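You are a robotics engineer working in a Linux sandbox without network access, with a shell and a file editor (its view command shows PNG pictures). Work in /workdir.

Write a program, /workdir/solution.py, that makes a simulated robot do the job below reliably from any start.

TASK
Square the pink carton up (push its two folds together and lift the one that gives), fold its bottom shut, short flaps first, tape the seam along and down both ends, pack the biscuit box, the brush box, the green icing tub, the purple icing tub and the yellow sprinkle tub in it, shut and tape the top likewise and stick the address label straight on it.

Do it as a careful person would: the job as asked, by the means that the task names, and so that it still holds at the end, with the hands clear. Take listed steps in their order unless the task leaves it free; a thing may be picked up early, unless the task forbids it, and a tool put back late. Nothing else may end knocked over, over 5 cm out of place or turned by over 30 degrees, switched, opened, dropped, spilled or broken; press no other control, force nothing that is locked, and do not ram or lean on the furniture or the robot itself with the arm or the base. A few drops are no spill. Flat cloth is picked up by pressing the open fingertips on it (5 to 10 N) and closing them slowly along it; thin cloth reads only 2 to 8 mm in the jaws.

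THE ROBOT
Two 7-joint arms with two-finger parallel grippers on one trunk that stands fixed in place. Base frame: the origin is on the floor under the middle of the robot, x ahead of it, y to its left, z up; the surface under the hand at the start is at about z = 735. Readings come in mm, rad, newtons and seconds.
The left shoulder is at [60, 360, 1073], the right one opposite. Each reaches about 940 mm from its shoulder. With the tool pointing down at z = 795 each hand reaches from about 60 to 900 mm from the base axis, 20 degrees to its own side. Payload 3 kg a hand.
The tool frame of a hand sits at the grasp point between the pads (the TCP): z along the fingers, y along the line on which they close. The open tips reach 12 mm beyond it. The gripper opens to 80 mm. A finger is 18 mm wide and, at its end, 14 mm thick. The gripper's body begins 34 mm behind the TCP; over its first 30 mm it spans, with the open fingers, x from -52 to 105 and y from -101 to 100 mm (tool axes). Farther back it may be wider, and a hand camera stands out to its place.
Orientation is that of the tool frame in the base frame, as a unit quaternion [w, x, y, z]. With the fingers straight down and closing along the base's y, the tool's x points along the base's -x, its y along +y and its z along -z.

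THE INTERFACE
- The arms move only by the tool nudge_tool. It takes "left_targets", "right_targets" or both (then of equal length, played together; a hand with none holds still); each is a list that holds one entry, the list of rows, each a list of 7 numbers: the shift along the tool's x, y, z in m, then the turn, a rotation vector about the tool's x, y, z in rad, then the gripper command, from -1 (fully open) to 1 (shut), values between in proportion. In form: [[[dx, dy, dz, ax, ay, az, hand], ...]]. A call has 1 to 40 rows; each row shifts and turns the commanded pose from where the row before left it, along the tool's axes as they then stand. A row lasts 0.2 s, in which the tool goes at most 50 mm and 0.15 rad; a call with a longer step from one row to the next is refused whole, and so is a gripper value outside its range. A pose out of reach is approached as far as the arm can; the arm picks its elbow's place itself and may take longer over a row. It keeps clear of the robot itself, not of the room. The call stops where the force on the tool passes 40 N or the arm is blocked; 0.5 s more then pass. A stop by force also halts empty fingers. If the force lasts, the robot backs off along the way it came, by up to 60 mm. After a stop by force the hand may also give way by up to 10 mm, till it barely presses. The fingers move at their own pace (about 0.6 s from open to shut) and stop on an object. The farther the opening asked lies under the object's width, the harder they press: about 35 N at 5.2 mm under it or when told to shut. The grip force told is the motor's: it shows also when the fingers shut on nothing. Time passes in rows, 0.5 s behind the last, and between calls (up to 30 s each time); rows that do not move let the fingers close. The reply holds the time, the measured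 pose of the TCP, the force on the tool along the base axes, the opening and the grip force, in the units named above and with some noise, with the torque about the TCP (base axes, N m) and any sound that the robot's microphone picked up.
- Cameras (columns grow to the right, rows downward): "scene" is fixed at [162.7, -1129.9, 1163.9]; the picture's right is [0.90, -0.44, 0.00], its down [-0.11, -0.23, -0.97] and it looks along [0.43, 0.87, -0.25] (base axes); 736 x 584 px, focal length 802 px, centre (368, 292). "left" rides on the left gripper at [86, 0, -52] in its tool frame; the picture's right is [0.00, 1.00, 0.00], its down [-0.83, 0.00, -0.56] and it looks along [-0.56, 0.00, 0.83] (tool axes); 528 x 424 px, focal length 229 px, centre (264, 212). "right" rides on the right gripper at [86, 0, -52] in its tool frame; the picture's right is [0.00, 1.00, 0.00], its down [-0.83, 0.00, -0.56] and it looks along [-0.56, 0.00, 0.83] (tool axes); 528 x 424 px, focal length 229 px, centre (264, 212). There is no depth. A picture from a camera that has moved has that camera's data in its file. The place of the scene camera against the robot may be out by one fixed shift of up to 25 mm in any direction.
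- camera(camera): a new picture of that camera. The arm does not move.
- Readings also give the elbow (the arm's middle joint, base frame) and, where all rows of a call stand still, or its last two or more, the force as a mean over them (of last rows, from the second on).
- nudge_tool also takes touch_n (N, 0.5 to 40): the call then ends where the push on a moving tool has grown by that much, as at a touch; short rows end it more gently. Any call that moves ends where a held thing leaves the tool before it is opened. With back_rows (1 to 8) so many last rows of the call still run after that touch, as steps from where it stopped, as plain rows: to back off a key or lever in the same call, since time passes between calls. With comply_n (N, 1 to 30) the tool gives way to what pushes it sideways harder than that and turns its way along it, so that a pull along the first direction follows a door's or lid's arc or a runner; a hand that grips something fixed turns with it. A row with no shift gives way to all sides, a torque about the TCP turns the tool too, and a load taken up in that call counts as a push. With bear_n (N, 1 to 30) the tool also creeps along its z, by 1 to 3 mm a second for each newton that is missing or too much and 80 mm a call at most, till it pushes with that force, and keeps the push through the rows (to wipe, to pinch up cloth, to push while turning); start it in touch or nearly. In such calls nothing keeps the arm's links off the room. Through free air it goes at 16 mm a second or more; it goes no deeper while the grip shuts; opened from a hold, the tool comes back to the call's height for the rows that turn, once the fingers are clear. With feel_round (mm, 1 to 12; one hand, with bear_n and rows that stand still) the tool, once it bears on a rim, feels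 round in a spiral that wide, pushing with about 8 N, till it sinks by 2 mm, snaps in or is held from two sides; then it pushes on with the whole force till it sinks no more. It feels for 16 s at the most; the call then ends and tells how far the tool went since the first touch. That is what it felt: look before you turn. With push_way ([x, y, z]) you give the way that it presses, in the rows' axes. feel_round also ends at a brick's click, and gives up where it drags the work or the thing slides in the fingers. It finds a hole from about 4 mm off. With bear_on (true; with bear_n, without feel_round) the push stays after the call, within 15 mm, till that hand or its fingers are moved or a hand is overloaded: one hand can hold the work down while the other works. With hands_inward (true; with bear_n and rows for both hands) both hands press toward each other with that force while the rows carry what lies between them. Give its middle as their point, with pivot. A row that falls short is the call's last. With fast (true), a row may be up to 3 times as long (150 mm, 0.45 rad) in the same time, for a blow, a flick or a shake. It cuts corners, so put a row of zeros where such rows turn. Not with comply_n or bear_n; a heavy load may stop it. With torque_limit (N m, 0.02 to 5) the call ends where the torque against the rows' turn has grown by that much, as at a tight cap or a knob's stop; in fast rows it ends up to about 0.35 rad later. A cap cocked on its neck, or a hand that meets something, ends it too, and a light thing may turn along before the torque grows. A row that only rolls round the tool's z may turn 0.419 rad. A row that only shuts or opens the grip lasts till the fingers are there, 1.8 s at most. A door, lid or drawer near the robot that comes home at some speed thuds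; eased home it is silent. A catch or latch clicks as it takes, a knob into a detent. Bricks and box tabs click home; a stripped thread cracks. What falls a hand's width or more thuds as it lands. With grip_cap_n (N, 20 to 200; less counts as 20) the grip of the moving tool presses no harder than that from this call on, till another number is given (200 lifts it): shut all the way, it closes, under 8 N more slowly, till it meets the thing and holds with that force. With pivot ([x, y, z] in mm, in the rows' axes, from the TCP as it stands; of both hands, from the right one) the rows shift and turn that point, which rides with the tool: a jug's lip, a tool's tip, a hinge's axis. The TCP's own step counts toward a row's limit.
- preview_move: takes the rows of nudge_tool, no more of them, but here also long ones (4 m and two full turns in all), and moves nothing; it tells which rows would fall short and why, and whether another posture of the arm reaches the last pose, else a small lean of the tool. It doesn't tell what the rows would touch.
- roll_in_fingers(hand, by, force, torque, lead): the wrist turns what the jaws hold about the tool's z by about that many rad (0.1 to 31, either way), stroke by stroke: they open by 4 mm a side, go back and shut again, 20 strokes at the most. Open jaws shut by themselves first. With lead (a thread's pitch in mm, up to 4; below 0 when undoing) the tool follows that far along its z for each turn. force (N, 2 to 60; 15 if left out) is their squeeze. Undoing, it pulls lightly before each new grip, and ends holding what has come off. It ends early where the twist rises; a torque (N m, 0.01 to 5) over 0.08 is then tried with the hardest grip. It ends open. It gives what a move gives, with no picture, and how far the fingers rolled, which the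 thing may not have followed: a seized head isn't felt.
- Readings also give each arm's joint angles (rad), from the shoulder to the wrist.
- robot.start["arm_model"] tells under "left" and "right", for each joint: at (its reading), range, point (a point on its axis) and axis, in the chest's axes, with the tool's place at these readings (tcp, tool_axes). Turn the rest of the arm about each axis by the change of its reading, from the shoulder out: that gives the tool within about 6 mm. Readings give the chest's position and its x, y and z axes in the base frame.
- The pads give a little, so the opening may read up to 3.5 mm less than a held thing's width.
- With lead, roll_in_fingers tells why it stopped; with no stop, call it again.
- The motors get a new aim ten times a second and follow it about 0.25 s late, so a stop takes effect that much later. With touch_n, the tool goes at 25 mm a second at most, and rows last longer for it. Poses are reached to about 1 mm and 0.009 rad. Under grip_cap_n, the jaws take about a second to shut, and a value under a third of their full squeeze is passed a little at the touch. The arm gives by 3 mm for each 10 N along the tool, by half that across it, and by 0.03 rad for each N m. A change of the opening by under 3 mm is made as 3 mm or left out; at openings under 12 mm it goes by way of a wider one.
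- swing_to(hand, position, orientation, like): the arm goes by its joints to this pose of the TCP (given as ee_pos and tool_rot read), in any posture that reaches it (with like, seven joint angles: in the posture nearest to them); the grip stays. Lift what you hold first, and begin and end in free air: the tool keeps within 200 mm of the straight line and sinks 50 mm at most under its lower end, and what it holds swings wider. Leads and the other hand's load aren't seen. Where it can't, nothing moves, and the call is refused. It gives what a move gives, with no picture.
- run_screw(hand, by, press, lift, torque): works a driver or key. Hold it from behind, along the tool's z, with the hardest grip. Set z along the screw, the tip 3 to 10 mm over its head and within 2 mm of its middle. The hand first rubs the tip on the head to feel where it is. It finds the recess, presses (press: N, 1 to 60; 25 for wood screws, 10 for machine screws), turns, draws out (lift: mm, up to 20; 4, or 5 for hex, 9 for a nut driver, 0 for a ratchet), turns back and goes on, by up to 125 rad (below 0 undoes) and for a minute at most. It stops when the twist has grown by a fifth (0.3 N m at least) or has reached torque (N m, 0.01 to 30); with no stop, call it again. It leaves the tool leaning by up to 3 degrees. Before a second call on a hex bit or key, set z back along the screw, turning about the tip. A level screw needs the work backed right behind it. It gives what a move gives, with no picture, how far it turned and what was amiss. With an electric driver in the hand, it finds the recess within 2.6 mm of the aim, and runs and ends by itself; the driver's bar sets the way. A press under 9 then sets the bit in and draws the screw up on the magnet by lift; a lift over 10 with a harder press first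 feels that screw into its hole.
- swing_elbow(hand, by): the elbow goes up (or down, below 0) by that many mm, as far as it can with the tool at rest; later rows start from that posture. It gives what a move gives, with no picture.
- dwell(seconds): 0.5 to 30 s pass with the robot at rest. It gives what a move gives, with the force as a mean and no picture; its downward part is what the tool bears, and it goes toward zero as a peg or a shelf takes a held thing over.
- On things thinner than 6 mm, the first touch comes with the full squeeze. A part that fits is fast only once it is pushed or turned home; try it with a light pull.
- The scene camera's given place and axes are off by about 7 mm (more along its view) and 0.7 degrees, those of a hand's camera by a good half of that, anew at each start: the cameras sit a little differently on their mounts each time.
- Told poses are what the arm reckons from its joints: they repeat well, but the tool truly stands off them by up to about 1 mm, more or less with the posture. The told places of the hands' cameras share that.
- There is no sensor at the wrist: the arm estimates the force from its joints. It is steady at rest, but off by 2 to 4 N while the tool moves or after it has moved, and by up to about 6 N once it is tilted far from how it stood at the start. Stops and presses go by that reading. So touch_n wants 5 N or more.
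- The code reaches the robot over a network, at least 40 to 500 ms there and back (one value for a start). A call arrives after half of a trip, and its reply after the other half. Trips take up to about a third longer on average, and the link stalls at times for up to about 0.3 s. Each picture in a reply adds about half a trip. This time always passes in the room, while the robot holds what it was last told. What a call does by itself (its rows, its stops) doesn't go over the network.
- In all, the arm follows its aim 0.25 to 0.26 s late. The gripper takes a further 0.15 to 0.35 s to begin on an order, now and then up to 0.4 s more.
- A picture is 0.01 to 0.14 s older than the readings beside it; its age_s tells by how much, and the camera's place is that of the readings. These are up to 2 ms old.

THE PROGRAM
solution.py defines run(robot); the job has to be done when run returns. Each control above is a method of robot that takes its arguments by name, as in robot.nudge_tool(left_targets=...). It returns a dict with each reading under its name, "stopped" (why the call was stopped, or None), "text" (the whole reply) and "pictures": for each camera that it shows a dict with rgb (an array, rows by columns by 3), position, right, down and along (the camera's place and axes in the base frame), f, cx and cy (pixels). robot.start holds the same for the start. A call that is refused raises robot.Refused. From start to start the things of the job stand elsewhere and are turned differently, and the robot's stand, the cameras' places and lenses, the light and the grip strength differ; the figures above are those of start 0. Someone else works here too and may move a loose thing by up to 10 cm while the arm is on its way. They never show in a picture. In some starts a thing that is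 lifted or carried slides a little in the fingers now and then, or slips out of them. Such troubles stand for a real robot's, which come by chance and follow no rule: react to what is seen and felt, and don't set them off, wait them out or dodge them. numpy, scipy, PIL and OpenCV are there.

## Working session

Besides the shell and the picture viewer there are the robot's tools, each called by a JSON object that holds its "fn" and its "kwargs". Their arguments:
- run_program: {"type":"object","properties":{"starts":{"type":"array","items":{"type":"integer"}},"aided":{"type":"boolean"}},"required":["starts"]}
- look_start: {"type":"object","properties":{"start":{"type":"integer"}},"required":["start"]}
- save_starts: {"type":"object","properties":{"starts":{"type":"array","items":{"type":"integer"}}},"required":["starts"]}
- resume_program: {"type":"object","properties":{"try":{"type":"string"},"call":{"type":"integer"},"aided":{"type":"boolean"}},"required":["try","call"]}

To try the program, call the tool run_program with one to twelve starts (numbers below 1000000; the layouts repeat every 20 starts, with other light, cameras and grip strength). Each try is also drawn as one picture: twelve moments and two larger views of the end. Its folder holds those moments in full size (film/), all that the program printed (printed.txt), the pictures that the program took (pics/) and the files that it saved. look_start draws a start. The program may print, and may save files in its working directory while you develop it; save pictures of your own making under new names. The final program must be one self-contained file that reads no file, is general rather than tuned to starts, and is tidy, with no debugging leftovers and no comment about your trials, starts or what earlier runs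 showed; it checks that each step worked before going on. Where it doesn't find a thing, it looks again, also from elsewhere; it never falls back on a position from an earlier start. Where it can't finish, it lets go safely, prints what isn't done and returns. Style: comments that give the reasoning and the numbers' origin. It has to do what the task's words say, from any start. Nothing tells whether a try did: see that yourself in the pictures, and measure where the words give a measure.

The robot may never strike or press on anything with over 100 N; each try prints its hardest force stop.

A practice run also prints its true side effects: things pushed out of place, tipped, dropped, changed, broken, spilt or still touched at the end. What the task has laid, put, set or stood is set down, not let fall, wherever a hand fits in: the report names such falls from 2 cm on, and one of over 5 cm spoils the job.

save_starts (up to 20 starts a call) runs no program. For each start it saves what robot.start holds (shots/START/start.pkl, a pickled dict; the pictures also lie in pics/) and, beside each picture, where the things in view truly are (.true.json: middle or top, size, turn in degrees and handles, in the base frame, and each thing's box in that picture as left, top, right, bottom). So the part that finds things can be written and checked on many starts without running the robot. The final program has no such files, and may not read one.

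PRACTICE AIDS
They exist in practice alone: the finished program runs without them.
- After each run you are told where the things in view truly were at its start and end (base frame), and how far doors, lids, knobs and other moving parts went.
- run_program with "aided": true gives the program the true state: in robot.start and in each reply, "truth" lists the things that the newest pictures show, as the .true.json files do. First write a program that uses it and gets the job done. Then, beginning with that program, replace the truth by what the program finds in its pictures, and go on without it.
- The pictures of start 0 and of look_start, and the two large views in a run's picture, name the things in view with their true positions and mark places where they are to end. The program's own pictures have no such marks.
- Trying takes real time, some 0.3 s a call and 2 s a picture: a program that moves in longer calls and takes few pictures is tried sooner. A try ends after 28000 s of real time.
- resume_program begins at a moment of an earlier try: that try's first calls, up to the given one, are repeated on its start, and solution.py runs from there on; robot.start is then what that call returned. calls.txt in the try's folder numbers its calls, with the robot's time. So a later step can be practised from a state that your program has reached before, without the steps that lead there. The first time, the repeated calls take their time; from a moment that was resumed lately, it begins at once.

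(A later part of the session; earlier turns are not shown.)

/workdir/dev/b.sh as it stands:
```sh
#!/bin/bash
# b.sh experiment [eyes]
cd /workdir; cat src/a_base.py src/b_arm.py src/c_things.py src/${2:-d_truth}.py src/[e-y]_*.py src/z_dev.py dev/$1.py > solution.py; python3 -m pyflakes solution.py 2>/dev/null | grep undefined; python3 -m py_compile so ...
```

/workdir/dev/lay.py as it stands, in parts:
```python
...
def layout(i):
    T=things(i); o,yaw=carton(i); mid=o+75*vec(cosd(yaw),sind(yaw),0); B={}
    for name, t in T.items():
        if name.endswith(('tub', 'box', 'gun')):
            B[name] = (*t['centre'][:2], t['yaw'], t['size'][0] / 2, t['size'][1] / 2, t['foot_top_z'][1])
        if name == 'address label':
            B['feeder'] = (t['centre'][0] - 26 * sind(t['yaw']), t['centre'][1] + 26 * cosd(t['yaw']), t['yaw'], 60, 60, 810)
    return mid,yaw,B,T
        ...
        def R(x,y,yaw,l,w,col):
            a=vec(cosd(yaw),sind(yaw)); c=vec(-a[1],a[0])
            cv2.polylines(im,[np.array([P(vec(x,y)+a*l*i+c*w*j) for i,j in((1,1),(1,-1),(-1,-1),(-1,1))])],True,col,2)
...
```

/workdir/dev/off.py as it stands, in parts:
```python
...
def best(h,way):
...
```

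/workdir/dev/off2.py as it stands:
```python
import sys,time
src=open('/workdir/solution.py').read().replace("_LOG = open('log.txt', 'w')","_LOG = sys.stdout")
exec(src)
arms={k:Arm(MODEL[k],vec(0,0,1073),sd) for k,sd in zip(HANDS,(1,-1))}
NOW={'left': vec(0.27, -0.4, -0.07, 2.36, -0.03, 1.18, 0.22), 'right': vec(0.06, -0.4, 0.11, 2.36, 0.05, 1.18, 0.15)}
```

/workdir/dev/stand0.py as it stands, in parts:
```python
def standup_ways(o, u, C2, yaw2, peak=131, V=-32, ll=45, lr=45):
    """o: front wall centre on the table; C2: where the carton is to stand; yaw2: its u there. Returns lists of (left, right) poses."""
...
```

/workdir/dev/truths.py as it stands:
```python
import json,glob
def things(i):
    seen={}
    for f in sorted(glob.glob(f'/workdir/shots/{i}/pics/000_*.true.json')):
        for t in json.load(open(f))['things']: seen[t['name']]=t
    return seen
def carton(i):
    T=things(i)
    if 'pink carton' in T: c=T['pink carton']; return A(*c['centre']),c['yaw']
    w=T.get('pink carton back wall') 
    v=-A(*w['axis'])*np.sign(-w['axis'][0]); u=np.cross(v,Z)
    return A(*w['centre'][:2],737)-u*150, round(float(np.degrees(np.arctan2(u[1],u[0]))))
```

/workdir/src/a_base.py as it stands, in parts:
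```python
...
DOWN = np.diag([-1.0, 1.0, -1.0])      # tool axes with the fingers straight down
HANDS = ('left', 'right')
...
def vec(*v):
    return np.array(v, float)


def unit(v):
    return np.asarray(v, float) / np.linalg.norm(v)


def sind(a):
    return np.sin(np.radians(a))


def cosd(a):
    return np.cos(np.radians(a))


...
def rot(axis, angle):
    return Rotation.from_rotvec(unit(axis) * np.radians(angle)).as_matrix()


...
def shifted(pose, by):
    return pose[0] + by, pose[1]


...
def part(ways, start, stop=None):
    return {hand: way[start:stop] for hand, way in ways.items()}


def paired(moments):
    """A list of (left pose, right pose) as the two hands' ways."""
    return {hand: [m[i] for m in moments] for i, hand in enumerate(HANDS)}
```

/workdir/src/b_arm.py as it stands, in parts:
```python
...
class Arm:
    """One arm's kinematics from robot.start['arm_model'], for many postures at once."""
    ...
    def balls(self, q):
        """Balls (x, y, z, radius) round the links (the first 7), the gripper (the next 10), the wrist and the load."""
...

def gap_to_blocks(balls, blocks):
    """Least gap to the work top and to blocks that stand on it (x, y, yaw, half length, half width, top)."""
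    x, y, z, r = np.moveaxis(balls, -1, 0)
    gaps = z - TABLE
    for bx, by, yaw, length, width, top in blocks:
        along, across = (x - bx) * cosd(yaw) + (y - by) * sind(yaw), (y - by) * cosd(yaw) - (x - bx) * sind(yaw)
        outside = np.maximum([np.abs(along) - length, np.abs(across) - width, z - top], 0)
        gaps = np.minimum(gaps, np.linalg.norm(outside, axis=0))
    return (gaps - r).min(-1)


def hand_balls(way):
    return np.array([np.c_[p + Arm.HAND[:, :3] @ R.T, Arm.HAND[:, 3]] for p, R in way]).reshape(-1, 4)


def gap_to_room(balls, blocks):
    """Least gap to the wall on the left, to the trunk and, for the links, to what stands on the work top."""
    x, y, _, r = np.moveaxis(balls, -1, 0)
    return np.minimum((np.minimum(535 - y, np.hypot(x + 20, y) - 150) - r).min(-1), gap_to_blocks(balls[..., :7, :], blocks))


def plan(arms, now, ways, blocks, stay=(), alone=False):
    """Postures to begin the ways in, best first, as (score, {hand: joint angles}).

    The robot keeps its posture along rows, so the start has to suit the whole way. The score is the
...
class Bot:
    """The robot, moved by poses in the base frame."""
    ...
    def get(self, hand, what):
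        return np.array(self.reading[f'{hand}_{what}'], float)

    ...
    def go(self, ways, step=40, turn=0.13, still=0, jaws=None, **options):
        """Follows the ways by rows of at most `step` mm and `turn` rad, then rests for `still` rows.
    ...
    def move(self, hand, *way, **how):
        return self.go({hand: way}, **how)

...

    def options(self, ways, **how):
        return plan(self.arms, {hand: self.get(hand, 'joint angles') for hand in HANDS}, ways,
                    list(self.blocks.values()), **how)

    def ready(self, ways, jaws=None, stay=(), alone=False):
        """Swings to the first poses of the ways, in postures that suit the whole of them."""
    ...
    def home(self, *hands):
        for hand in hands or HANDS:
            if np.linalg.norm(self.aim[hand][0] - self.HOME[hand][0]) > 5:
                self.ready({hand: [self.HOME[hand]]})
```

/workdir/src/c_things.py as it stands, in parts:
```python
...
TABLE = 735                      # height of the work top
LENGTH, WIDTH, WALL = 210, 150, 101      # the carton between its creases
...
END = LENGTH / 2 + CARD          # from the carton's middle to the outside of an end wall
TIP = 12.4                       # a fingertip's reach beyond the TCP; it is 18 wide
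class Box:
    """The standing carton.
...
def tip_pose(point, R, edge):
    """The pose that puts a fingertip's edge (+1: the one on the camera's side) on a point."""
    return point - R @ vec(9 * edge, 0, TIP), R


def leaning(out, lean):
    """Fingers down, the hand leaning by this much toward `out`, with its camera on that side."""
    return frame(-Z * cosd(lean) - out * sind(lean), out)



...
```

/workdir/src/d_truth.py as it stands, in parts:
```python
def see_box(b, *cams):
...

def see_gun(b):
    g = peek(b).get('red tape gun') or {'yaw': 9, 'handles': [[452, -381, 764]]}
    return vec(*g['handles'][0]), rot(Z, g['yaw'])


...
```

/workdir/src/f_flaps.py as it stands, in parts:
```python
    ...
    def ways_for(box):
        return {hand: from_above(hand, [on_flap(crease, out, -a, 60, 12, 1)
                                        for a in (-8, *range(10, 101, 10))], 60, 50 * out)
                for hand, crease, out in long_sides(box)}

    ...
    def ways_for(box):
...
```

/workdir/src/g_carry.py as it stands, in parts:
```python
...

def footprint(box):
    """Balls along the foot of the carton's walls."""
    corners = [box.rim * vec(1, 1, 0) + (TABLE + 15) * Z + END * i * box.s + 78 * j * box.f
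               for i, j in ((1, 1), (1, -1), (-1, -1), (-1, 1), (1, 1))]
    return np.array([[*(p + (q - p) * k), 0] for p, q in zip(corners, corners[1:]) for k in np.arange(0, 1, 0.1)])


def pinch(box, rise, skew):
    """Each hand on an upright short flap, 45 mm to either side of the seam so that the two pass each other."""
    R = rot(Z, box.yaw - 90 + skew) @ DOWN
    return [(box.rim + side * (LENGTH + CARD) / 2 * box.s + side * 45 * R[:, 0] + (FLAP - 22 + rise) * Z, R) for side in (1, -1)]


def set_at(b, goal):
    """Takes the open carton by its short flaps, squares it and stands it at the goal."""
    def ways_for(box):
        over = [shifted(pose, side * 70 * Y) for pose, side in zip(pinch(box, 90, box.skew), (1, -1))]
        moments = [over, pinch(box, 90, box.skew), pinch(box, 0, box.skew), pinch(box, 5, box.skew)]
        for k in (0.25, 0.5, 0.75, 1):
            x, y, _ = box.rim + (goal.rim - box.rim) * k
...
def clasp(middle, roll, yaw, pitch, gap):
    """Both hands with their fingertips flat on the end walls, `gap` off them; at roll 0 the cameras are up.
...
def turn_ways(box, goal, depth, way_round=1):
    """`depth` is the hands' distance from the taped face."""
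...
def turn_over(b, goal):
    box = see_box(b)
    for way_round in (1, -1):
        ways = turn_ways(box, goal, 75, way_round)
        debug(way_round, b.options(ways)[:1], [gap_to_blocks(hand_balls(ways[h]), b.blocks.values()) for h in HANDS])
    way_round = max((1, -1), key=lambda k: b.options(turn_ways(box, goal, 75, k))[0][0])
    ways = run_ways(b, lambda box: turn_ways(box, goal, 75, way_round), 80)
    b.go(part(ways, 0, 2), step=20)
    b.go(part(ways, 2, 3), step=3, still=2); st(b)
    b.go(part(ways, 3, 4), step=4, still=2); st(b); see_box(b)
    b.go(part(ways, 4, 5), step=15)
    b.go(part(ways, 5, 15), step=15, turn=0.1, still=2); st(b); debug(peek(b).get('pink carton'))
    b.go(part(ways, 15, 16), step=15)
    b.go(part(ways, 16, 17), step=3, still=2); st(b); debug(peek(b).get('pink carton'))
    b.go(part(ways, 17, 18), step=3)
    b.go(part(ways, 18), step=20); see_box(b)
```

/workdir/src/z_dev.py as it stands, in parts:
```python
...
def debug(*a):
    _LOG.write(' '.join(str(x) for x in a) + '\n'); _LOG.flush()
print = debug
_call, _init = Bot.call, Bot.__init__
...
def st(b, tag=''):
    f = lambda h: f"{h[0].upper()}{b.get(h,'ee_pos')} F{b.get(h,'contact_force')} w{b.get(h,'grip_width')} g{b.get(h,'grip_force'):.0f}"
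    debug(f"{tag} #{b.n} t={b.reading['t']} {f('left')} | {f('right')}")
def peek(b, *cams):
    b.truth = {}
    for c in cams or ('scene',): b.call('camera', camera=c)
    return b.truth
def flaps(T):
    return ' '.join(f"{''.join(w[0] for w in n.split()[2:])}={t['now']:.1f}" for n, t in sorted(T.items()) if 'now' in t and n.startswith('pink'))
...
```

```bash
cd /workdir; python3 - <<'E'
p='src/b_arm.py'; s=open(p).read()
i=s.index("def gap_to_blocks"); j=s.index("def gap_to_room")
s=s[:i]+'''def gap_to_blocks(balls, blocks):
    """Least gap to blocks that stand on the work top: (x, y, yaw, half length, half width, top, corner radius)."""
    x, y, z, r = np.moveaxis(balls, -1, 0)
    gaps = np.full(x.shape, 500.0)
    for bx, by, yaw, length, width, top, corner in blocks:
        along, across = (x - bx) * cosd(yaw) + (y - by) * sind(yaw), (y - by) * cosd(yaw) - (x - bx) * sind(yaw)
        along, across = np.abs(along) - length + corner, np.abs(across) - width + corner
        aside = np.hypot(np.maximum(along, 0), np.maximum(across, 0)) + np.minimum(np.maximum(along, across), 0) - corner
        inside = np.minimum(np.maximum(aside, z - top), 0)
        gaps = np.minimum(gaps, np.hypot(np.maximum(aside, 0), np.maximum(z - top, 0)) + inside)
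    return (gaps - r).min(-1)


def hand_balls(way, opening):
    """Small balls over fingers, body, camera, back plate and wrist, at each pose of the way."""
    shape = np.array([[0, side * (opening / 2 + y), z, 9] for side in (1, -1) for y, z in ((6, 4), (9, -10), (14, -25))]
                     + [[x, y, z, r] for wide, z, r in ((14, -40, 6), (22, -70, 10), (18, -95, 10)) for x in (wide, -wide)
                        for y in np.linspace(r - 101, 101 - r, 11)]
                     + [[92, 0, -61, 21], [55, 0, -78, 10]] + [[-48, y, z, 5] for y in (14, -14) for z in (-55, -84)]
                     + Arm.HAND[-4:].tolist())
    return np.vstack([np.c_[p + shape[:, :3] @ R.T, shape[:, 3]] for p, R in way])


'''+s[j:]
s=s.replace('''    x, y, _, r = np.moveaxis(balls, -1, 0)
    return np.minimum((np.minimum(535 - y, np.hypot(x + 20, y) - 150) - r).min(-1), gap_to_blocks(balls[..., :7, :], blocks))''',
'''    x, y, z, r = np.moveaxis(balls, -1, 0)
    return np.min([(np.minimum(535 - y, np.hypot(x + 20, y) - 150) - r).min(-1), (z - r - TABLE)[..., :7].min(-1),
                   gap_to_blocks(balls[..., :7, :], blocks)], 0)''')
s=s.replace("list(self.blocks.values()), **how)","self.clutter(), **how)")
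s=s.replace('''    def options(self, ways''','''    def clutter(self, but=None):
        return [block for name, blocks in self.blocks.items() if name != but for block in blocks]

    def options(self, ways''')
open(p,'w').write(s)
E
cat > src/e_stand.py <<'E'


# ---------------------------------------------------------------- squaring the carton up

def stand_ways(flat, goal):
    """Both hands' poses from the flat carton (x, y, yaw) to the tube standing bottom up at the goal, by stages.

    The tube is a four-bar linkage whose corner angle is `theta`. A fingertip's edge sits in each of the two
    folds, 35 mm from the middle of the walls toward the bottom flaps, so that the weight helps the turn.
    """
    u = vec(cosd(flat[2]), sind(flat[2]), 0)                   # from the left fold to the right one
    left_fold = vec(*flat[:2], 0) - 180 * u - 35 * np.cross(Z, u)

    def e(angle):
        return u * cosd(angle) + Z * sind(angle)

    def tips(left, right, leans):
        return [tip_pose(left, leaning(-u, leans[0]), -1), tip_pose(right, leaning(u, leans[1]), -1)]

    def lying(left, right, up_left, up_right):
        return tips(left_fold + left * u + up_left * Z, left_fold + right * u + up_right * Z, (4, 5))

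    def held(theta, slope, middle, leans, overlap, turn=np.eye(3)):
        diagonal = LENGTH * e(slope - theta / 2) + WIDTH * e(slope + theta / 2)
        half = diagonal / 2 - overlap * unit(diagonal)
        return [(middle + turn @ p, turn @ R) for p, R in tips(-half, half, leans)]

    def upended(k):
        return rot(Z, (STAND_YAW + 45 - flat[2]) * k) @ rot(u, -90)

    air, over, rest = left_fold + 178 * u + 925 * Z, vec(*goal, 925), vec(*goal, TABLE + 161)
    steep = (45, 45)
    stages = {
        'over': [lying(-10, 369, 900, 900)],
        'down': [lying(-10, 369, 790, 790), lying(-10, 369, 737, 745)],
        # 22 mm of overlap gives about 30 N against the arms' own give; then the right fold rises on its arc.
        'crack': [lying(11, 349, 737, 745)] + [lying(11, 199 + WIDTH * cosd(a), 737, 739.5 + WIDTH * sind(a)) for a in (4, 6, 8)],
        'open': [held(a, a / 2, left_fold + 737.5 * Z + (LENGTH * u + WIDTH * e(a)) / 2, (4, 5), overlap)
                 for a, overlap in ((12, 10), (16, 9), (20, 8))],
        'lift': [held(20, slope, air - drop * Z, leans, 8) for slope, drop, leans in ((6, 125, (4, 5)), (0, 75, (20, 20)), (0, 0, steep))],
        'turn': [held(20, 0, air + (over - air) * k, steep, 8, rot(u, -90 * k)) for k in np.linspace(0.1, 1, 10)],
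        'square': [held(a, 0, over, steep, overlap, upended(k)) for a, overlap, k in
                   ((30, 6, 0), (40, 4.5, 0.1), (50, 3.5, 0.3), (60, 3, 0.5), (75, 2.5, 0.75), (90, 2, 1))],
        # The creases spring back by some 44 degrees, so they are bent that far past square.
        'bend': [held(a, 0, rest + 3 * Z, steep, 2, upended(1)) for a in (90, 100, 110, 120, BENT - 2)],
        'free': [held(a, 0, rest, steep, 2, upended(1)) for a in (BENT - 2, 115, 100, 85, 70)]}
    stages['away'] = [[(p - 15 * R[:, 2] + rise * Z, R) for p, R in stages['free'][-1]] for rise in (0, 170)]
    return {name: paired(moments) for name, moments in stages.items()}


STAND_YAW, BENT = -105, 134


def joined(ways):
    return {hand: [pose for way in ways for pose in way[hand]] for hand in HANDS}


def bent_outline(goal):
    """Balls along the foot of the tube while it is bent farthest."""
    a, b = (size * vec(cosd(STAND_YAW + 45 + side * BENT / 2), sind(STAND_YAW + 45 + side * BENT / 2), 0) / 2
            for size, side in ((LENGTH, -1), (WIDTH, 1)))
    return outline([vec(*goal, TABLE + 15) + corner for corner in (a + b, a - b, -a - b, b - a)])


def outline(corners):
    return np.array([[*(p + (q - p) * k), 3] for p, q in zip(corners, np.roll(corners, 1, 0)) for k in np.arange(0, 1, 0.05)])


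def stand_place(b, flat):
    """Where the tube has room, near where both arms work best, and no nearer to the edge than the flat lay."""
    places = [(x, y) for x in range(390, 600, 15) for y in range(-110, 31, 20) if x > flat[0] - 55]
    return max(places, key=lambda p: min(gap_to_blocks(bent_outline(p), b.clutter()), 25) - np.hypot(p[0] - 470, p[1] + 20) / 20)


def stand_up(b):
    flat = see_flat(b)
    goal = stand_place(b, flat)
    stages = stand_ways(flat, goal)
    debug('stand', flat, goal, gap_to_blocks(bent_outline(goal), b.clutter()), {n: [round(float(gap_to_blocks(hand_balls(w[h], 0), b.clutter())), 1) for h in HANDS] for n, w in stages.items()})
    b.ready(joined(stages.values()), 0)
    stages = stand_ways(see_flat(b), goal)
    b.go(part(stages['down'], 0, 1))
    for name, step, turn in (('down', 10, 0.1), ('crack', 4, 0.1), ('open', 4, 0.1), ('lift', 6, 0.05), ('turn', 10, 0.06),
                             ('square', 6, 0.06), ('bend', 6, 0.1), ('free', 4, 0.1), ('away', 20, 0.1)):
        b.go(stages[name], step=step, turn=turn, still=2); st(b, name); T = peek(b); c = T.get('pink carton', {}); debug('    ', flaps(T), c.get('centre'), c.get('yaw'), c.get('tilt'))
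E
python3 - <<'E'
p='/workdir/src/d_truth.py'; s=open(p).read()
i=s.index("def see_gun")
s=s[:i]+'''def see_flat(b):
    T = peek(b, 'scene', 'left', 'right'); c = T['pink carton']
    return (*(vec(*c['centre'][:2]) + 75 * vec(cosd(c['yaw']), sind(c['yaw']))), c['yaw'])


def see_gun(b):
    g = peek(b, 'scene', 'right')['red tape gun']
    return vec(*g['handles'][0]), rot(Z, g['yaw'])


def truth_blocks(T):
    B = {}
    for name, t in T.items():
        if name.endswith(('tub', 'box')):
            B[name] = [(*t['centre'][:2], t['yaw'], t['size'][0] / 2, t['size'][1] / 2, t['foot_top_z'][1], 24 * name.endswith('tub'))]
        if name.endswith('gun') and t['centre'][2] < 780:
            at = lambda x, y: (vec(*t['handles'][0]) + rot(Z, t['yaw']) @ vec(x, y, 0))[:2]
            B['gun'] = [(*at(10, 0), t['yaw'], 70, 14, 780, 5), (*at(133, 27), 0, 53, 53, 793, 53), (*at(215, -15), t['yaw'], 33, 30, 793, 10)]
        if name == 'address label':
            B['feeder'] = [(t['centre'][0] - 14 * sind(t['yaw']), t['centre'][1] + 14 * cosd(t['yaw']), t['yaw'], 60, 71, 810, 0)]
    return B


def see_clutter(b):
    b.blocks.update(truth_blocks(peek(b, 'scene', 'left', 'right')))
    debug({k: np.round(v[0][:3]).tolist() for k, v in b.blocks.items()})


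def see_thing(b, name):
    T = peek(b, 'scene', 'left', 'right')
    t = T.get(name)
    if t: b.blocks[name] = truth_blocks({name: t})[name]
    return b.blocks[name][0][:3]
'''
open(p,'w').write(s)
E
cat > dev/e27.py <<'E'
def run(robot):
    b = Bot(robot); b.blocks.update(truth_blocks(b.truth)); b.home(); see_clutter(b)
    stand_up(b); b.home(); box = see_box(b)
    builtins_print(f"RESULT z {box.rim[2]} skew {box.skew:.1f} at {box.rim[:2]} yaw {box.yaw} heard {dict(b.heard)}")
E
sed -i 's/^print = debug/builtins_print = print\nprint = debug/' src/z_dev.py; dev/b.sh e27
cat > dev/t3.py <<'E'
__name__='x'
exec(open('/workdir/dev/lay.py').read())
exec(open('/workdir/dev/stand0.py').read())
class B:
    def clutter(s): return [x for v in s.blocks.values() for x in v]
mid,yaw,_,T=layout(4); u=vec(cosd(yaw),sind(yaw),0)
old=standup_ways(mid-75*u,u,vec(455,-10,0),-105,peak=134,V=-35); new=stand_ways((*mid[:2],yaw),(455,-10))
for n in new: print(n,[(np.abs(old[n][-1][i][0]-new[n][h][-1][0]).max().round(2),np.abs(old[n][-1][i][1]-new[n][h][-1][1]).max().round(3)) for i,h in enumerate(HANDS)])
for i in range(20):
    mid,yaw,_,T=layout(i); b=B(); b.blocks=truth_blocks(T); flat=(*mid[:2],yaw)
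    goal=stand_place(b,flat); stages=stand_ways(flat,goal)
    o=plan(arms,NOW,joined(stages.values()),b.clutter())
    print(i,vec(*flat),goal,'foot %.0f'%gap_to_blocks(bent_outline(goal), b.clutter()),'plan %.2f'%o[0][0],{n: [round(float(gap_to_blocks(hand_balls(w[h], 0), b.clutter()))) for h in HANDS] for n, w in stages.items() if n in('down','crack','lift','turn','free')})
E
python3 dev/t3.py
```

```text
over [(np.float64(0.0), np.float64(0.0)), (np.float64(0.0), np.float64(0.0))]
down [(np.float64(0.0), np.float64(0.0)), (np.float64(0.0), np.float64(0.0))]
crack [(np.float64(0.0), np.float64(0.0)), (np.float64(0.0), np.float64(0.0))]
open [(np.float64(0.0), np.float64(0.0)), (np.float64(0.0), np.float64(0.0))]
lift [(np.float64(0.0), np.float64(0.0)), (np.float64(0.0), np.float64(0.0))]
turn [(np.float64(0.0), np.float64(0.0)), (np.float64(0.0), np.float64(0.0))]
square [(np.float64(0.0), np.float64(0.0)), (np.float64(0.0), np.float64(0.0))]
bend [(np.float64(0.0), np.float64(0.0)), (np.float64(0.0), np.float64(0.0))]
free [(np.float64(0.0), np.float64(0.0)), (np.float64(0.0), np.float64(0.0))]
away [(np.float64(20.0), np.float64(0.0)), (np.float64(20.0), np.float64(0.0))]
0 [ 562.8 -127.3 -108. ] (510, -30) foot 89 plan -0.08 {'down': [24, 33], 'crack': [40, 32], 'lift': [75, 86], 'turn': [53, 93], 'free': [81, 68]}
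1 [447.1 -19.4 -83. ] (465, -30) foot 25 plan 0.19 {'down': [15, -4], 'crack': [23, -4], 'lift': [66, 64], 'turn': [59, 31], 'free': [39, 2]}
2 [515.  40. -90.] (465, -30) foot 61 plan 0.27 {'down': [10, 33], 'crack': [19, 44], 'lift': [46, 84], 'turn': [52, 31], 'free': [61, 2]}
3 [ 550.8  -24.8 -108. ] (510, -30) foot 92 plan -0.07 {'down': [16, 86], 'crack': [33, 87], 'lift': [56, 122], 'turn': [21, 91], 'free': [39, 25]}
4 [507.6 -27.  -88. ] (465, -30) foot 117 plan 0.27 {'down': [24, 26], 'crack': [30, 30], 'lift': [70, 76], 'turn': [78, 33], 'free': [44, 57]}
5 [578.1 -61.9 -93. ] (525, -30) foot 78 plan -0.55 {'down': [10, -4], 'crack': [14, -4], 'lift': [35, 59], 'turn': [14, 31], 'free': [25, 31]}
6 [393.5 -39.7 -95. ] (465, -30) foot 40 plan 0.03 {'down': [13, 65], 'crack': [12, 65], 'lift': [55, 108], 'turn': [14, 53], 'free': [24, 35]}
7 [ 499.3 -111.1  -99. ] (465, -30) foot 81 plan 0.23 {'down': [33, -2], 'crack': [39, 9], 'lift': [75, 66], 'turn': [18, 59], 'free': [24, 54]}
8 [514.9 -20.4 -64. ] (465, -30) foot 92 plan 0.24 {'down': [16, 11], 'crack': [33, 27], 'lift': [69, 72], 'turn': [53, 54], 'free': [24, 37]}
9 [ 477.7  -82.6 -101. ] (465, -30) foot 76 plan 0.16 {'down': [9, 137], 'crack': [13, 129], 'lift': [38, 156], 'turn': [14, 147], 'free': [26, 29]}
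10 [512.9 -67.1 -77. ] (465, -30) foot 58 plan 0.27 {'down': [20, 71], 'crack': [17, 73], 'lift': [64, 113], 'turn': [53, 102], 'free': [24, 72]}
11 [633.6 -54.3 -98. ] (585, -30) foot 63 plan -2.48 {'down': [-27, 37], 'crack': [-6, 53], 'lift': [24, 90], 'turn': [16, 55], 'free': [24, 38]}
12 [561.   -3.9 -80. ] (510, -30) foot 68 plan -0.07 {'down': [12, 19], 'crack': [25, 30], 'lift': [59, 75], 'turn': [53, 53], 'free': [46, 24]}
13 [ 505.3  -91.1 -106. ] (465, -30) foot 91 plan 0.18 {'down': [11, 131], 'crack': [12, 123], 'lift': [61, 151], 'turn': [50, 165], 'free': [24, 39]}
14 [415. -60. -90.] (450, 10) foot 34 plan 0.11 {'down': [10, 33], 'crack': [11, 44], 'lift': [41, 84], 'turn': [14, 65], 'free': [-11, 40]}
15 [489.4 -43.9 -71. ] (465, -30) foot 78 plan 0.25 {'down': [67, 61], 'crack': [62, 65], 'lift': [69, 117], 'turn': [74, 86], 'free': [55, 54]}
16 [ 490.     2.1 -100. ] (465, -30) foot 70 plan 0.27 {'down': [12, 112], 'crack': [12, 110], 'lift': [39, 141], 'turn': [34, 146], 'free': [45, 24]}
17 [632.3 -32.1 -99. ] (585, -30) foot 51 plan -2.74 {'down': [-9, 45], 'crack': [-1, 59], 'lift': [25, 92], 'turn': [14, 61], 'free': [24, 35]}
18 [ 504.4 -101.   -92. ] (465, -30) foot 86 plan 0.27 {'down': [-13, -3], 'crack': [7, 9], 'lift': [30, 66], 'turn': [14, 54], 'free': [15, 69]}
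19 [501.7 -19.1 -81. ] (465, -30) foot 120 plan 0.27 {'down': [11, 193], 'crack': [13, 182], 'lift': [61, 202], 'turn': [53, 230], 'free': [43, 121]}
```

```bash
cd /workdir; cat > dev/t4.py <<'E'
__name__='x'
exec(open('/workdir/dev/lay.py').read())
for flat in ((400,-40,-95),(500,-100,-70),(560,-100,-108),(630,-40,-98)):
  print(flat)
  for x in (flat[0]-55,flat[0]-10,flat[0]+50):
    for y in (-100,-40,20):
        r=[]
        for STAND_YAW in (-105,-120,-135):
            t=time.time(); o=plan(arms,NOW,joined(stand_ways(flat,(x,y)).values()),[]); r.append(o[0][0] if o else -9)
            box=Box(x,y,STAND_YAW,False); goal=Box(max(x,450),-40,90,False)
            moments=[pinch(box,90,0),pinch(box,0,0),pinch(goal,0,0)]
            o=plan(arms,NOW,paired(moments),[]); r.append(o[0][0] if o else -9)
        print('  ',x,y,' '.join('%5.2f'%max(v,-9) for v in r),round(time.time()-t,2))
E
python3 dev/t4.py
```

```text
(400, -40, -95)
   345 -100  0.05  0.18  0.05  0.10  0.05  0.05 0.25
   345 -40  0.05  0.27  0.05  0.19  0.05  0.14 0.25
   345 20  0.05  0.21  0.05  0.29  0.05  0.25 0.24
   390 -100  0.05  0.29  0.05  0.22  0.05  0.15 0.25
   390 -40  0.05  0.37  0.05  0.30  0.05  0.24 0.24
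   390 20  0.05  0.32  0.05  0.39  0.05  0.34 0.24
   450 -100  0.05  0.45  0.05  0.37  0.05  0.30 0.25
   450 -40  0.05  0.52  0.05  0.44  0.05  0.38 0.26
   450 20  0.05  0.47  0.05  0.52  0.05  0.49 0.26
(500, -100, -70)
   445 -100  0.37  0.44  0.37  0.35  0.37  0.30 0.25
   445 -40  0.35  0.51  0.35  0.43  0.35  0.37 0.25
   445 20  0.33  0.46  0.33  0.52  0.33  0.47 0.24
   490 -100  0.13  0.57  0.38  0.48  0.38  0.41 0.24
   490 -40  0.11  0.62  0.36  0.56  0.36  0.49 0.25
   490 20  0.03  0.58  0.35  0.62  0.35  0.59 0.24
   550 -100 -1.40  0.71 -0.00  0.62 -0.00  0.58 0.25
   550 -40 -1.40  0.70  0.05  0.64  0.05  0.59 0.25
   550 20 -1.53  0.69  0.02  0.66  0.03  0.58 0.25
(560, -100, -108)
   505 -100 -0.08  0.62  0.30  0.53  0.30  0.45 0.25
   505 -40 -0.08  0.66  0.33  0.60  0.33  0.53 0.24
   505 20 -0.15  0.62  0.33  0.66  0.33  0.63 0.25
   550 -100 -1.35  0.71 -0.11  0.62 -0.11  0.58 0.26
   550 -40 -1.32  0.70  0.01  0.64  0.01  0.59 0.25
   550 20 -1.47  0.69  0.06  0.66  0.06  0.58 0.25
   610 -100 -3.20  0.64 -1.56  0.57 -1.59  0.51 0.26
   610 -40 -3.27  0.62 -1.41  0.60 -1.44  0.50 0.25
   610 20 -3.14  0.61 -1.64  0.60 -1.63  0.51 0.25
(630, -40, -98)
   575 -100 -2.24  0.68  0.02  0.60  0.28  0.56 0.24
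   575 -40 -2.20  0.67  0.06  0.63  0.31  0.57 0.23
   575 20 -2.51  0.66  0.05  0.66  0.31  0.55 0.23
   620 -100 -3.77  0.62 -1.24  0.54 -0.15  0.49 0.23
   620 -40 -3.60  0.61 -1.00  0.58 -0.11  0.49 0.23
   620 20 -3.35  0.59 -1.04  0.59 -0.10  0.50 0.24
   680 -100 -5.03  0.55 -2.90  0.47 -1.60  0.37 0.24
   680 -40 -4.81  0.53 -5.96  0.51 -1.46  0.42 0.24
   680 20 -4.92  0.51 -5.69  0.51 -1.58  0.42 0.24
```

```bash
cd /workdir; python3 - <<'E'
p='src/e_stand.py'; s=open(p).read()
s=s.replace("(STAND_YAW + 45 - flat[2]) * k","(goal[2] + 45 - flat[2]) * k").replace("vec(*goal, 925), vec(*goal, TABLE + 161)","vec(*goal[:2], 925), vec(*goal[:2], TABLE + 161)")
s=s.replace("STAND_YAW, BENT = -105, 134","BENT = 134").replace("STAND_YAW + 45 + side","goal[2] + 45 + side").replace("vec(*goal, TABLE + 15)","vec(*goal[:2], TABLE + 15)")
s=s.replace("(4, 5)","(3, 3)")
i=s.index("def stand_place"); 
s=s[:i]+'''def feasible(b, candidates, ways_for, most=25):
    """The first candidate whose ways the arms follow with room to spare, else the best of those tried."""
    scores = []
    for candidate in candidates[:most]:
        options = b.options(ways_for(candidate))
        scores.append(options[0][0] if options else -np.inf)
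        if scores[-1] > 0.15:
            break
    return candidates[int(np.argmax(scores))]


def stand_place(b, flat, edge):
    """Where the tube has room, near where both arms work best."""
    def merit(goal):
        hands = stand_ways(flat, goal)['free']
        room = gap_to_blocks(np.vstack([bent_outline(goal), *(hand_balls(way[::2], 0) for way in hands.values())]), b.clutter())
        return min(room, 20) - np.hypot(goal[0] - 470, goal[1] + 20) / 20 - abs(goal[2] + 105) / 20

    places = [(x, y, yaw) for x in edge + np.arange(95, 260, 25) for y in range(-100, 31, 40) for yaw in (-105, -120, -135)]
    return feasible(b, sorted(places, key=merit, reverse=True), lambda goal: joined(stand_ways(flat, goal).values()))


def flat_outline(flat):
    u = vec(cosd(flat[2]), sind(flat[2]), 0)
    return outline([vec(*flat[:2], TABLE + 10) + 180 * i * u + 126 * j * np.cross(Z, u) for i, j in ((1, 1), (1, -1), (-1, -1), (-1, 1))])


def make_room(b, flat):
    """Slides the flat carton a little under two fingertips where the hands would not fit beside its folds."""
    def room(flat):
        stages = stand_ways(flat, (*flat[:2], -120))
        hands = np.vstack([hand_balls([stages['down'][hand][1], stages['crack'][hand][0]], 0) for hand in HANDS])
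        return min(gap_to_blocks(hands, b.clutter()), gap_to_blocks(flat_outline(flat), b.clutter()) + 8)

    moves = [vec(dx, dy, turn) for dx in (0, -20, -35, -50) for dy in range(-45, 46, 15) for turn in (0, -6, 6, -12, 12)]
    goal = flat + max(moves, key=lambda m: min(room(flat + m), 12) - np.linalg.norm(m * vec(1, 1, 2)) / 15)
    debug('room', room(flat), goal - flat, room(goal))
    if room(flat) > 4 or room(goal) < room(flat) + 3:
        return flat
    hand = 'left' if flat[1] > 0 else 'right'
    start, end = ((vec(x, y, TABLE + 6 + TIP), rot(Z, yaw + 90) @ DOWN) for x, y, yaw in (flat, goal))
    b.ready({hand: [shifted(start, 200 * Z), start, end]}, 80)
    b.move(hand, shifted(start, 20 * Z))
    b.move(hand, shifted(start, -6 * Z), step=4, touch_n=7); st(b, 'touch')
    down = (b.aim[hand][0][2] - start[0][2] - 1) * Z
    b.move(hand, shifted(start, down), shifted(end, down), step=5, turn=0.03, still=2); st(b, 'slid')
    b.move(hand, shifted(end, 200 * Z))
    b.home()
    return see_flat(b)


def stand_up(b):
    flat = see_flat(b)
    edge = flat[0] - 150
    flat = make_room(b, vec(*flat))
    goal = stand_place(b, flat, edge)
    stages = stand_ways(flat, goal)
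    debug('stand', flat, goal, gap_to_blocks(bent_outline(goal), b.clutter()), {n: [round(float(gap_to_blocks(hand_balls(w[h], 0), b.clutter())), 1) for h in HANDS] for n, w in stages.items()})
    b.ready(joined(stages.values()), 0)
    stages = stand_ways(see_flat(b), goal)
    b.go(part(stages['down'], 0, 1))
    for name, step, turn in (('down', 10, 0.1), ('crack', 4, 0.1), ('open', 4, 0.1), ('lift', 6, 0.05), ('turn', 10, 0.06),
                             ('square', 6, 0.06), ('bend', 6, 0.1), ('free', 4, 0.1), ('away', 20, 0.1)):
        b.go(part(stages[name], name == 'down'), step=step, turn=turn, still=2); st(b, name); T = peek(b); c = T.get('pink carton', {}); debug('    ', flaps(T), c.get('centre'), c.get('yaw'), c.get('tilt'))
'''
open(p,'w').write(s)
E
dev/b.sh e27
cat > dev/t3.py <<'E'
__name__='x'
exec(open('/workdir/dev/lay.py').read())
class B(Bot):
    def __init__(s): s.arms=arms
    def get(s,h,w): return NOW[h]
    def ready(s,*a): raise StopIteration
for i in range(20):
    mid,yaw,_,T=layout(i); b=B(); b.blocks=truth_blocks(T); flat=vec(*mid[:2],yaw); t=time.time()
    try: make_room(b,flat)
    except StopIteration: pass
    goal=stand_place(b,flat,flat[0]-150); stages=stand_ways(flat,goal)
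    o=plan(arms,NOW,joined(stages.values()),b.clutter())
    print(i,vec(*flat),vec(*goal),'foot %.0f'%gap_to_blocks(bent_outline(goal), b.clutter()),'plan %.2f'%o[0][0],{n: [round(float(gap_to_blocks(hand_balls(w[h], 0), b.clutter()))) for h in HANDS] for n, w in stages.items() if n in('down','turn','free')},round(time.time()-t,1))
E
python3 dev/t3.py
```

```text
room 12.071458442611792 [0. 0. 0.] 12.071458442611792
0 [ 562.8 -127.3 -108. ] [ 507.8  -20.  -120. ] foot 83 plan 0.33 {'down': [27, 35], 'turn': [53, 94], 'free': [71, 61]} 1.5
room -2.875539372448088 [-20.  15.  -6.] 12.013476270448336
1 [447.1 -19.4 -83. ] [ 467.1   20.  -105. ] foot 24 plan 0.19 {'down': [17, -3], 'turn': [19, 31], 'free': [25, 31]} 1.2
room 11.260761090445442 [0. 0. 0.] 11.260761090445442
2 [515.  40. -90.] [ 460.   20. -105.] foot 88 plan 0.26 {'down': [11, 37], 'turn': [34, 36], 'free': [56, 42]} 1.2
room 16.661436223217247 [0. 0. 0.] 16.661436223217247
3 [ 550.8  -24.8 -108. ] [ 495.8  -20.  -120. ] foot 96 plan 0.34 {'down': [17, 87], 'turn': [26, 93], 'free': [25, 39]} 1.4
room 25.243197045680873 [0. 0. 0.] 25.243197045680873
4 [507.6 -27.  -88. ] [ 477.6  -20.  -105. ] foot 101 plan 0.19 {'down': [25, 27], 'turn': [75, 33], 'free': [37, 69]} 1.2
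room -2.875539372448088 [-35.  15.  -6.] 11.93055964403672
5 [578.1 -61.9 -93. ] [ 523.1  -20.  -120. ] foot 79 plan 0.36 {'down': [10, -3], 'turn': [14, 32], 'free': [15, 6]} 3.1
room 4.8918555715535845 [  0. -15.  -6.] 13.013476270448336
6 [393.5 -39.7 -95. ] [ 463.5  -20.  -105. ] foot 47 plan 0.03 {'down': [14, 65], 'turn': [14, 53], 'free': [24, 39]} 5.8
room -0.8450612741471559 [ 0. 15. -6.] 16.644604266323128
7 [ 499.3 -111.1  -99. ] [ 469.3  -20.  -105. ] foot 75 plan 0.23 {'down': [34, -1], 'turn': [14, 61], 'free': [24, 54]} 1.2
room 14.919383846135865 [0. 0. 0.] 14.919383846135865
8 [514.9 -20.4 -64. ] [ 459.9  -20.  -105. ] foot 98 plan 0.24 {'down': [17, 15], 'turn': [53, 56], 'free': [24, 45]} 1.2
room 10.054290166896966 [0. 0. 6.] 13.615189617806113
9 [ 477.7  -82.6 -101. ] [ 472.7  -20.  -105. ] foot 67 plan 0.16 {'down': [10, 136], 'turn': [14, 139], 'free': [26, 28]} 1.1
room 18.465211842023315 [0. 0. 0.] 18.465211842023315
10 [512.9 -67.1 -77. ] [ 457.9  -20.  -105. ] foot 64 plan 0.30 {'down': [21, 71], 'turn': [53, 107], 'free': [24, 73]} 1.2
room -25.986523729551664 [-20.   0.   6.] 21.35659440951143
11 [633.6 -54.3 -98. ] [ 578.6  -60.  -135. ] foot 42 plan 0.28 {'down': [-26, 40], 'turn': [36, 42], 'free': [34, 32]} 2.5
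room 7.269409323509123 [ 0.  0. -6.] 12.705868101890655
12 [561.   -3.9 -80. ] [ 506.  -20. -120.] foot 53 plan 0.42 {'down': [12, 21], 'turn': [53, 53], 'free': [24, 24]} 1.3
room 11.12502846292858 [ 0.  0. -6.] 21.40465555190845
13 [ 505.3  -91.1 -106. ] [ 475.3  -20.  -105. ] foot 85 plan 0.19 {'down': [11, 130], 'turn': [38, 156], 'free': [24, 39]} 1.2
room 11.124460627551912 [0. 0. 0.] 11.124460627551912
14 [415. -60. -90.] [ 435.  -20. -105.] foot 32 plan 0.10 {'down': [11, 37], 'turn': [14, 42], 'free': [19, 29]} 5.6
room 7.403952684173447 [-20.   0.   0.] 26.495584129145517
15 [489.4 -43.9 -71. ] [ 459.4  -20.  -105. ] foot 68 plan 0.25 {'down': [66, 62], 'turn': [67, 88], 'free': [59, 58]} 1.2
room 12.640707409504643 [0. 0. 0.] 12.640707409504643
16 [ 490.     2.1 -100. ] [ 460.  -20. -105.] foot 71 plan 0.28 {'down': [13, 111], 'turn': [32, 147], 'free': [43, 27]} 1.2
room -7.96346234366861 [-20.   0.   6.] 13.775939030824617
17 [632.3 -32.1 -99. ] [ 577.3  -60.  -135. ] foot 43 plan 0.25 {'down': [-8, 47], 'turn': [17, 56], 'free': [27, 38]} 2.7
room -11.521120932393458 [-20.  15.   6.] 11.544226607031824
18 [ 504.4 -101.   -92. ] [ 449.4  -20.  -105. ] foot 78 plan 0.33 {'down': [-12, -2], 'turn': [14, 63], 'free': [21, 73]} 1.3
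room 11.124460627551912 [0. 0. 0.] 11.124460627551912
19 [501.7 -19.1 -81. ] [ 471.7  -20.  -105. ] foot 112 plan 0.22 {'down': [11, 192], 'turn': [49, 222], 'free': [35, 113]} 1.2
```

```bash
cd /workdir; python3 - <<'E'
p='src/g_carry.py'; s=open(p).read()
i=s.index("def footprint"); j=s.index("def pinch")
s=s[:i]+'''def footprint(box):
    foot = box.rim * vec(1, 1, 0) + (TABLE + 15) * Z
    return outline([foot + END * i * box.s + 78 * j * box.f for i, j in ((1, 1), (1, -1), (-1, -1), (-1, 1))])


def work_place(b, upright):
    """Square to the robot, near where both arms work best, with room for the hands at its ends."""
    def merit(box):
        hands = clasp(box.top - 75 * Z, 180, 90, -7, 14) if not upright else []
        hands += clasp(box.rim * vec(1, 1, 0) + (TABLE + 76) * Z, 0, 90, 7, 14)
        room = min(gap_to_blocks(footprint(box), b.clutter()) - 10, gap_to_blocks(hand_balls(hands, 80), b.clutter()))
        return min(room, 15) - np.hypot(box.rim[0] - 510, 1.5 * (box.rim[1] + 45)) / 15

    best = max((Box(x, y, 90, upright) for x in range(440, 600, 10) for y in range(-95, 6, 10) if x > b.edge + 90), key=merit)
    debug('work place', best.rim, merit(best))
    return best


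'''+s[j:]
s=s.replace('''    for way_round in (1, -1):
        ways = turn_ways(box, goal, 75, way_round)
        debug(way_round, b.options(ways)[:1], [gap_to_blocks(hand_balls(ways[h]), b.blocks.values()) for h in HANDS])
    way_round = max((1, -1), key=lambda k: b.options(turn_ways(box, goal, 75, k))[0][0])
''','''    way_round = -1; ways = turn_ways(box, goal, 75, way_round)
    debug('turn gaps', [gap_to_blocks(hand_balls(ways[h], 80), b.clutter()) for h in HANDS])
''')
open(p,'w').write(s)
p='src/e_stand.py'; s=open(p).read()
s=s.replace("    edge = flat[0] - 150","    edge = b.edge = flat[0] - 150")
open(p,'w').write(s)
E
cat > dev/e27.py <<'E'
def run(robot):
    b = Bot(robot); b.blocks.update(truth_blocks(b.truth)); b.home(); see_clutter(b)
    try:
        stand_up(b); b.home(); box = see_box(b)
        builtins_print(f"STOOD z {box.rim[2]} skew {box.skew:.1f} at {box.rim[:2]} yaw {box.yaw} heard {dict(b.heard)}")
        set_at(b, work_place(b, False)); b.home(); box = see_box(b)
        builtins_print(f"SET z {box.rim[2]} skew {box.skew:.1f} at {box.rim[:2]} yaw {box.yaw} heard {dict(b.heard)}")
    except Trouble as e: builtins_print('TROUBLE', e)
E
dev/b.sh e27
```

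```text
(no output)
```

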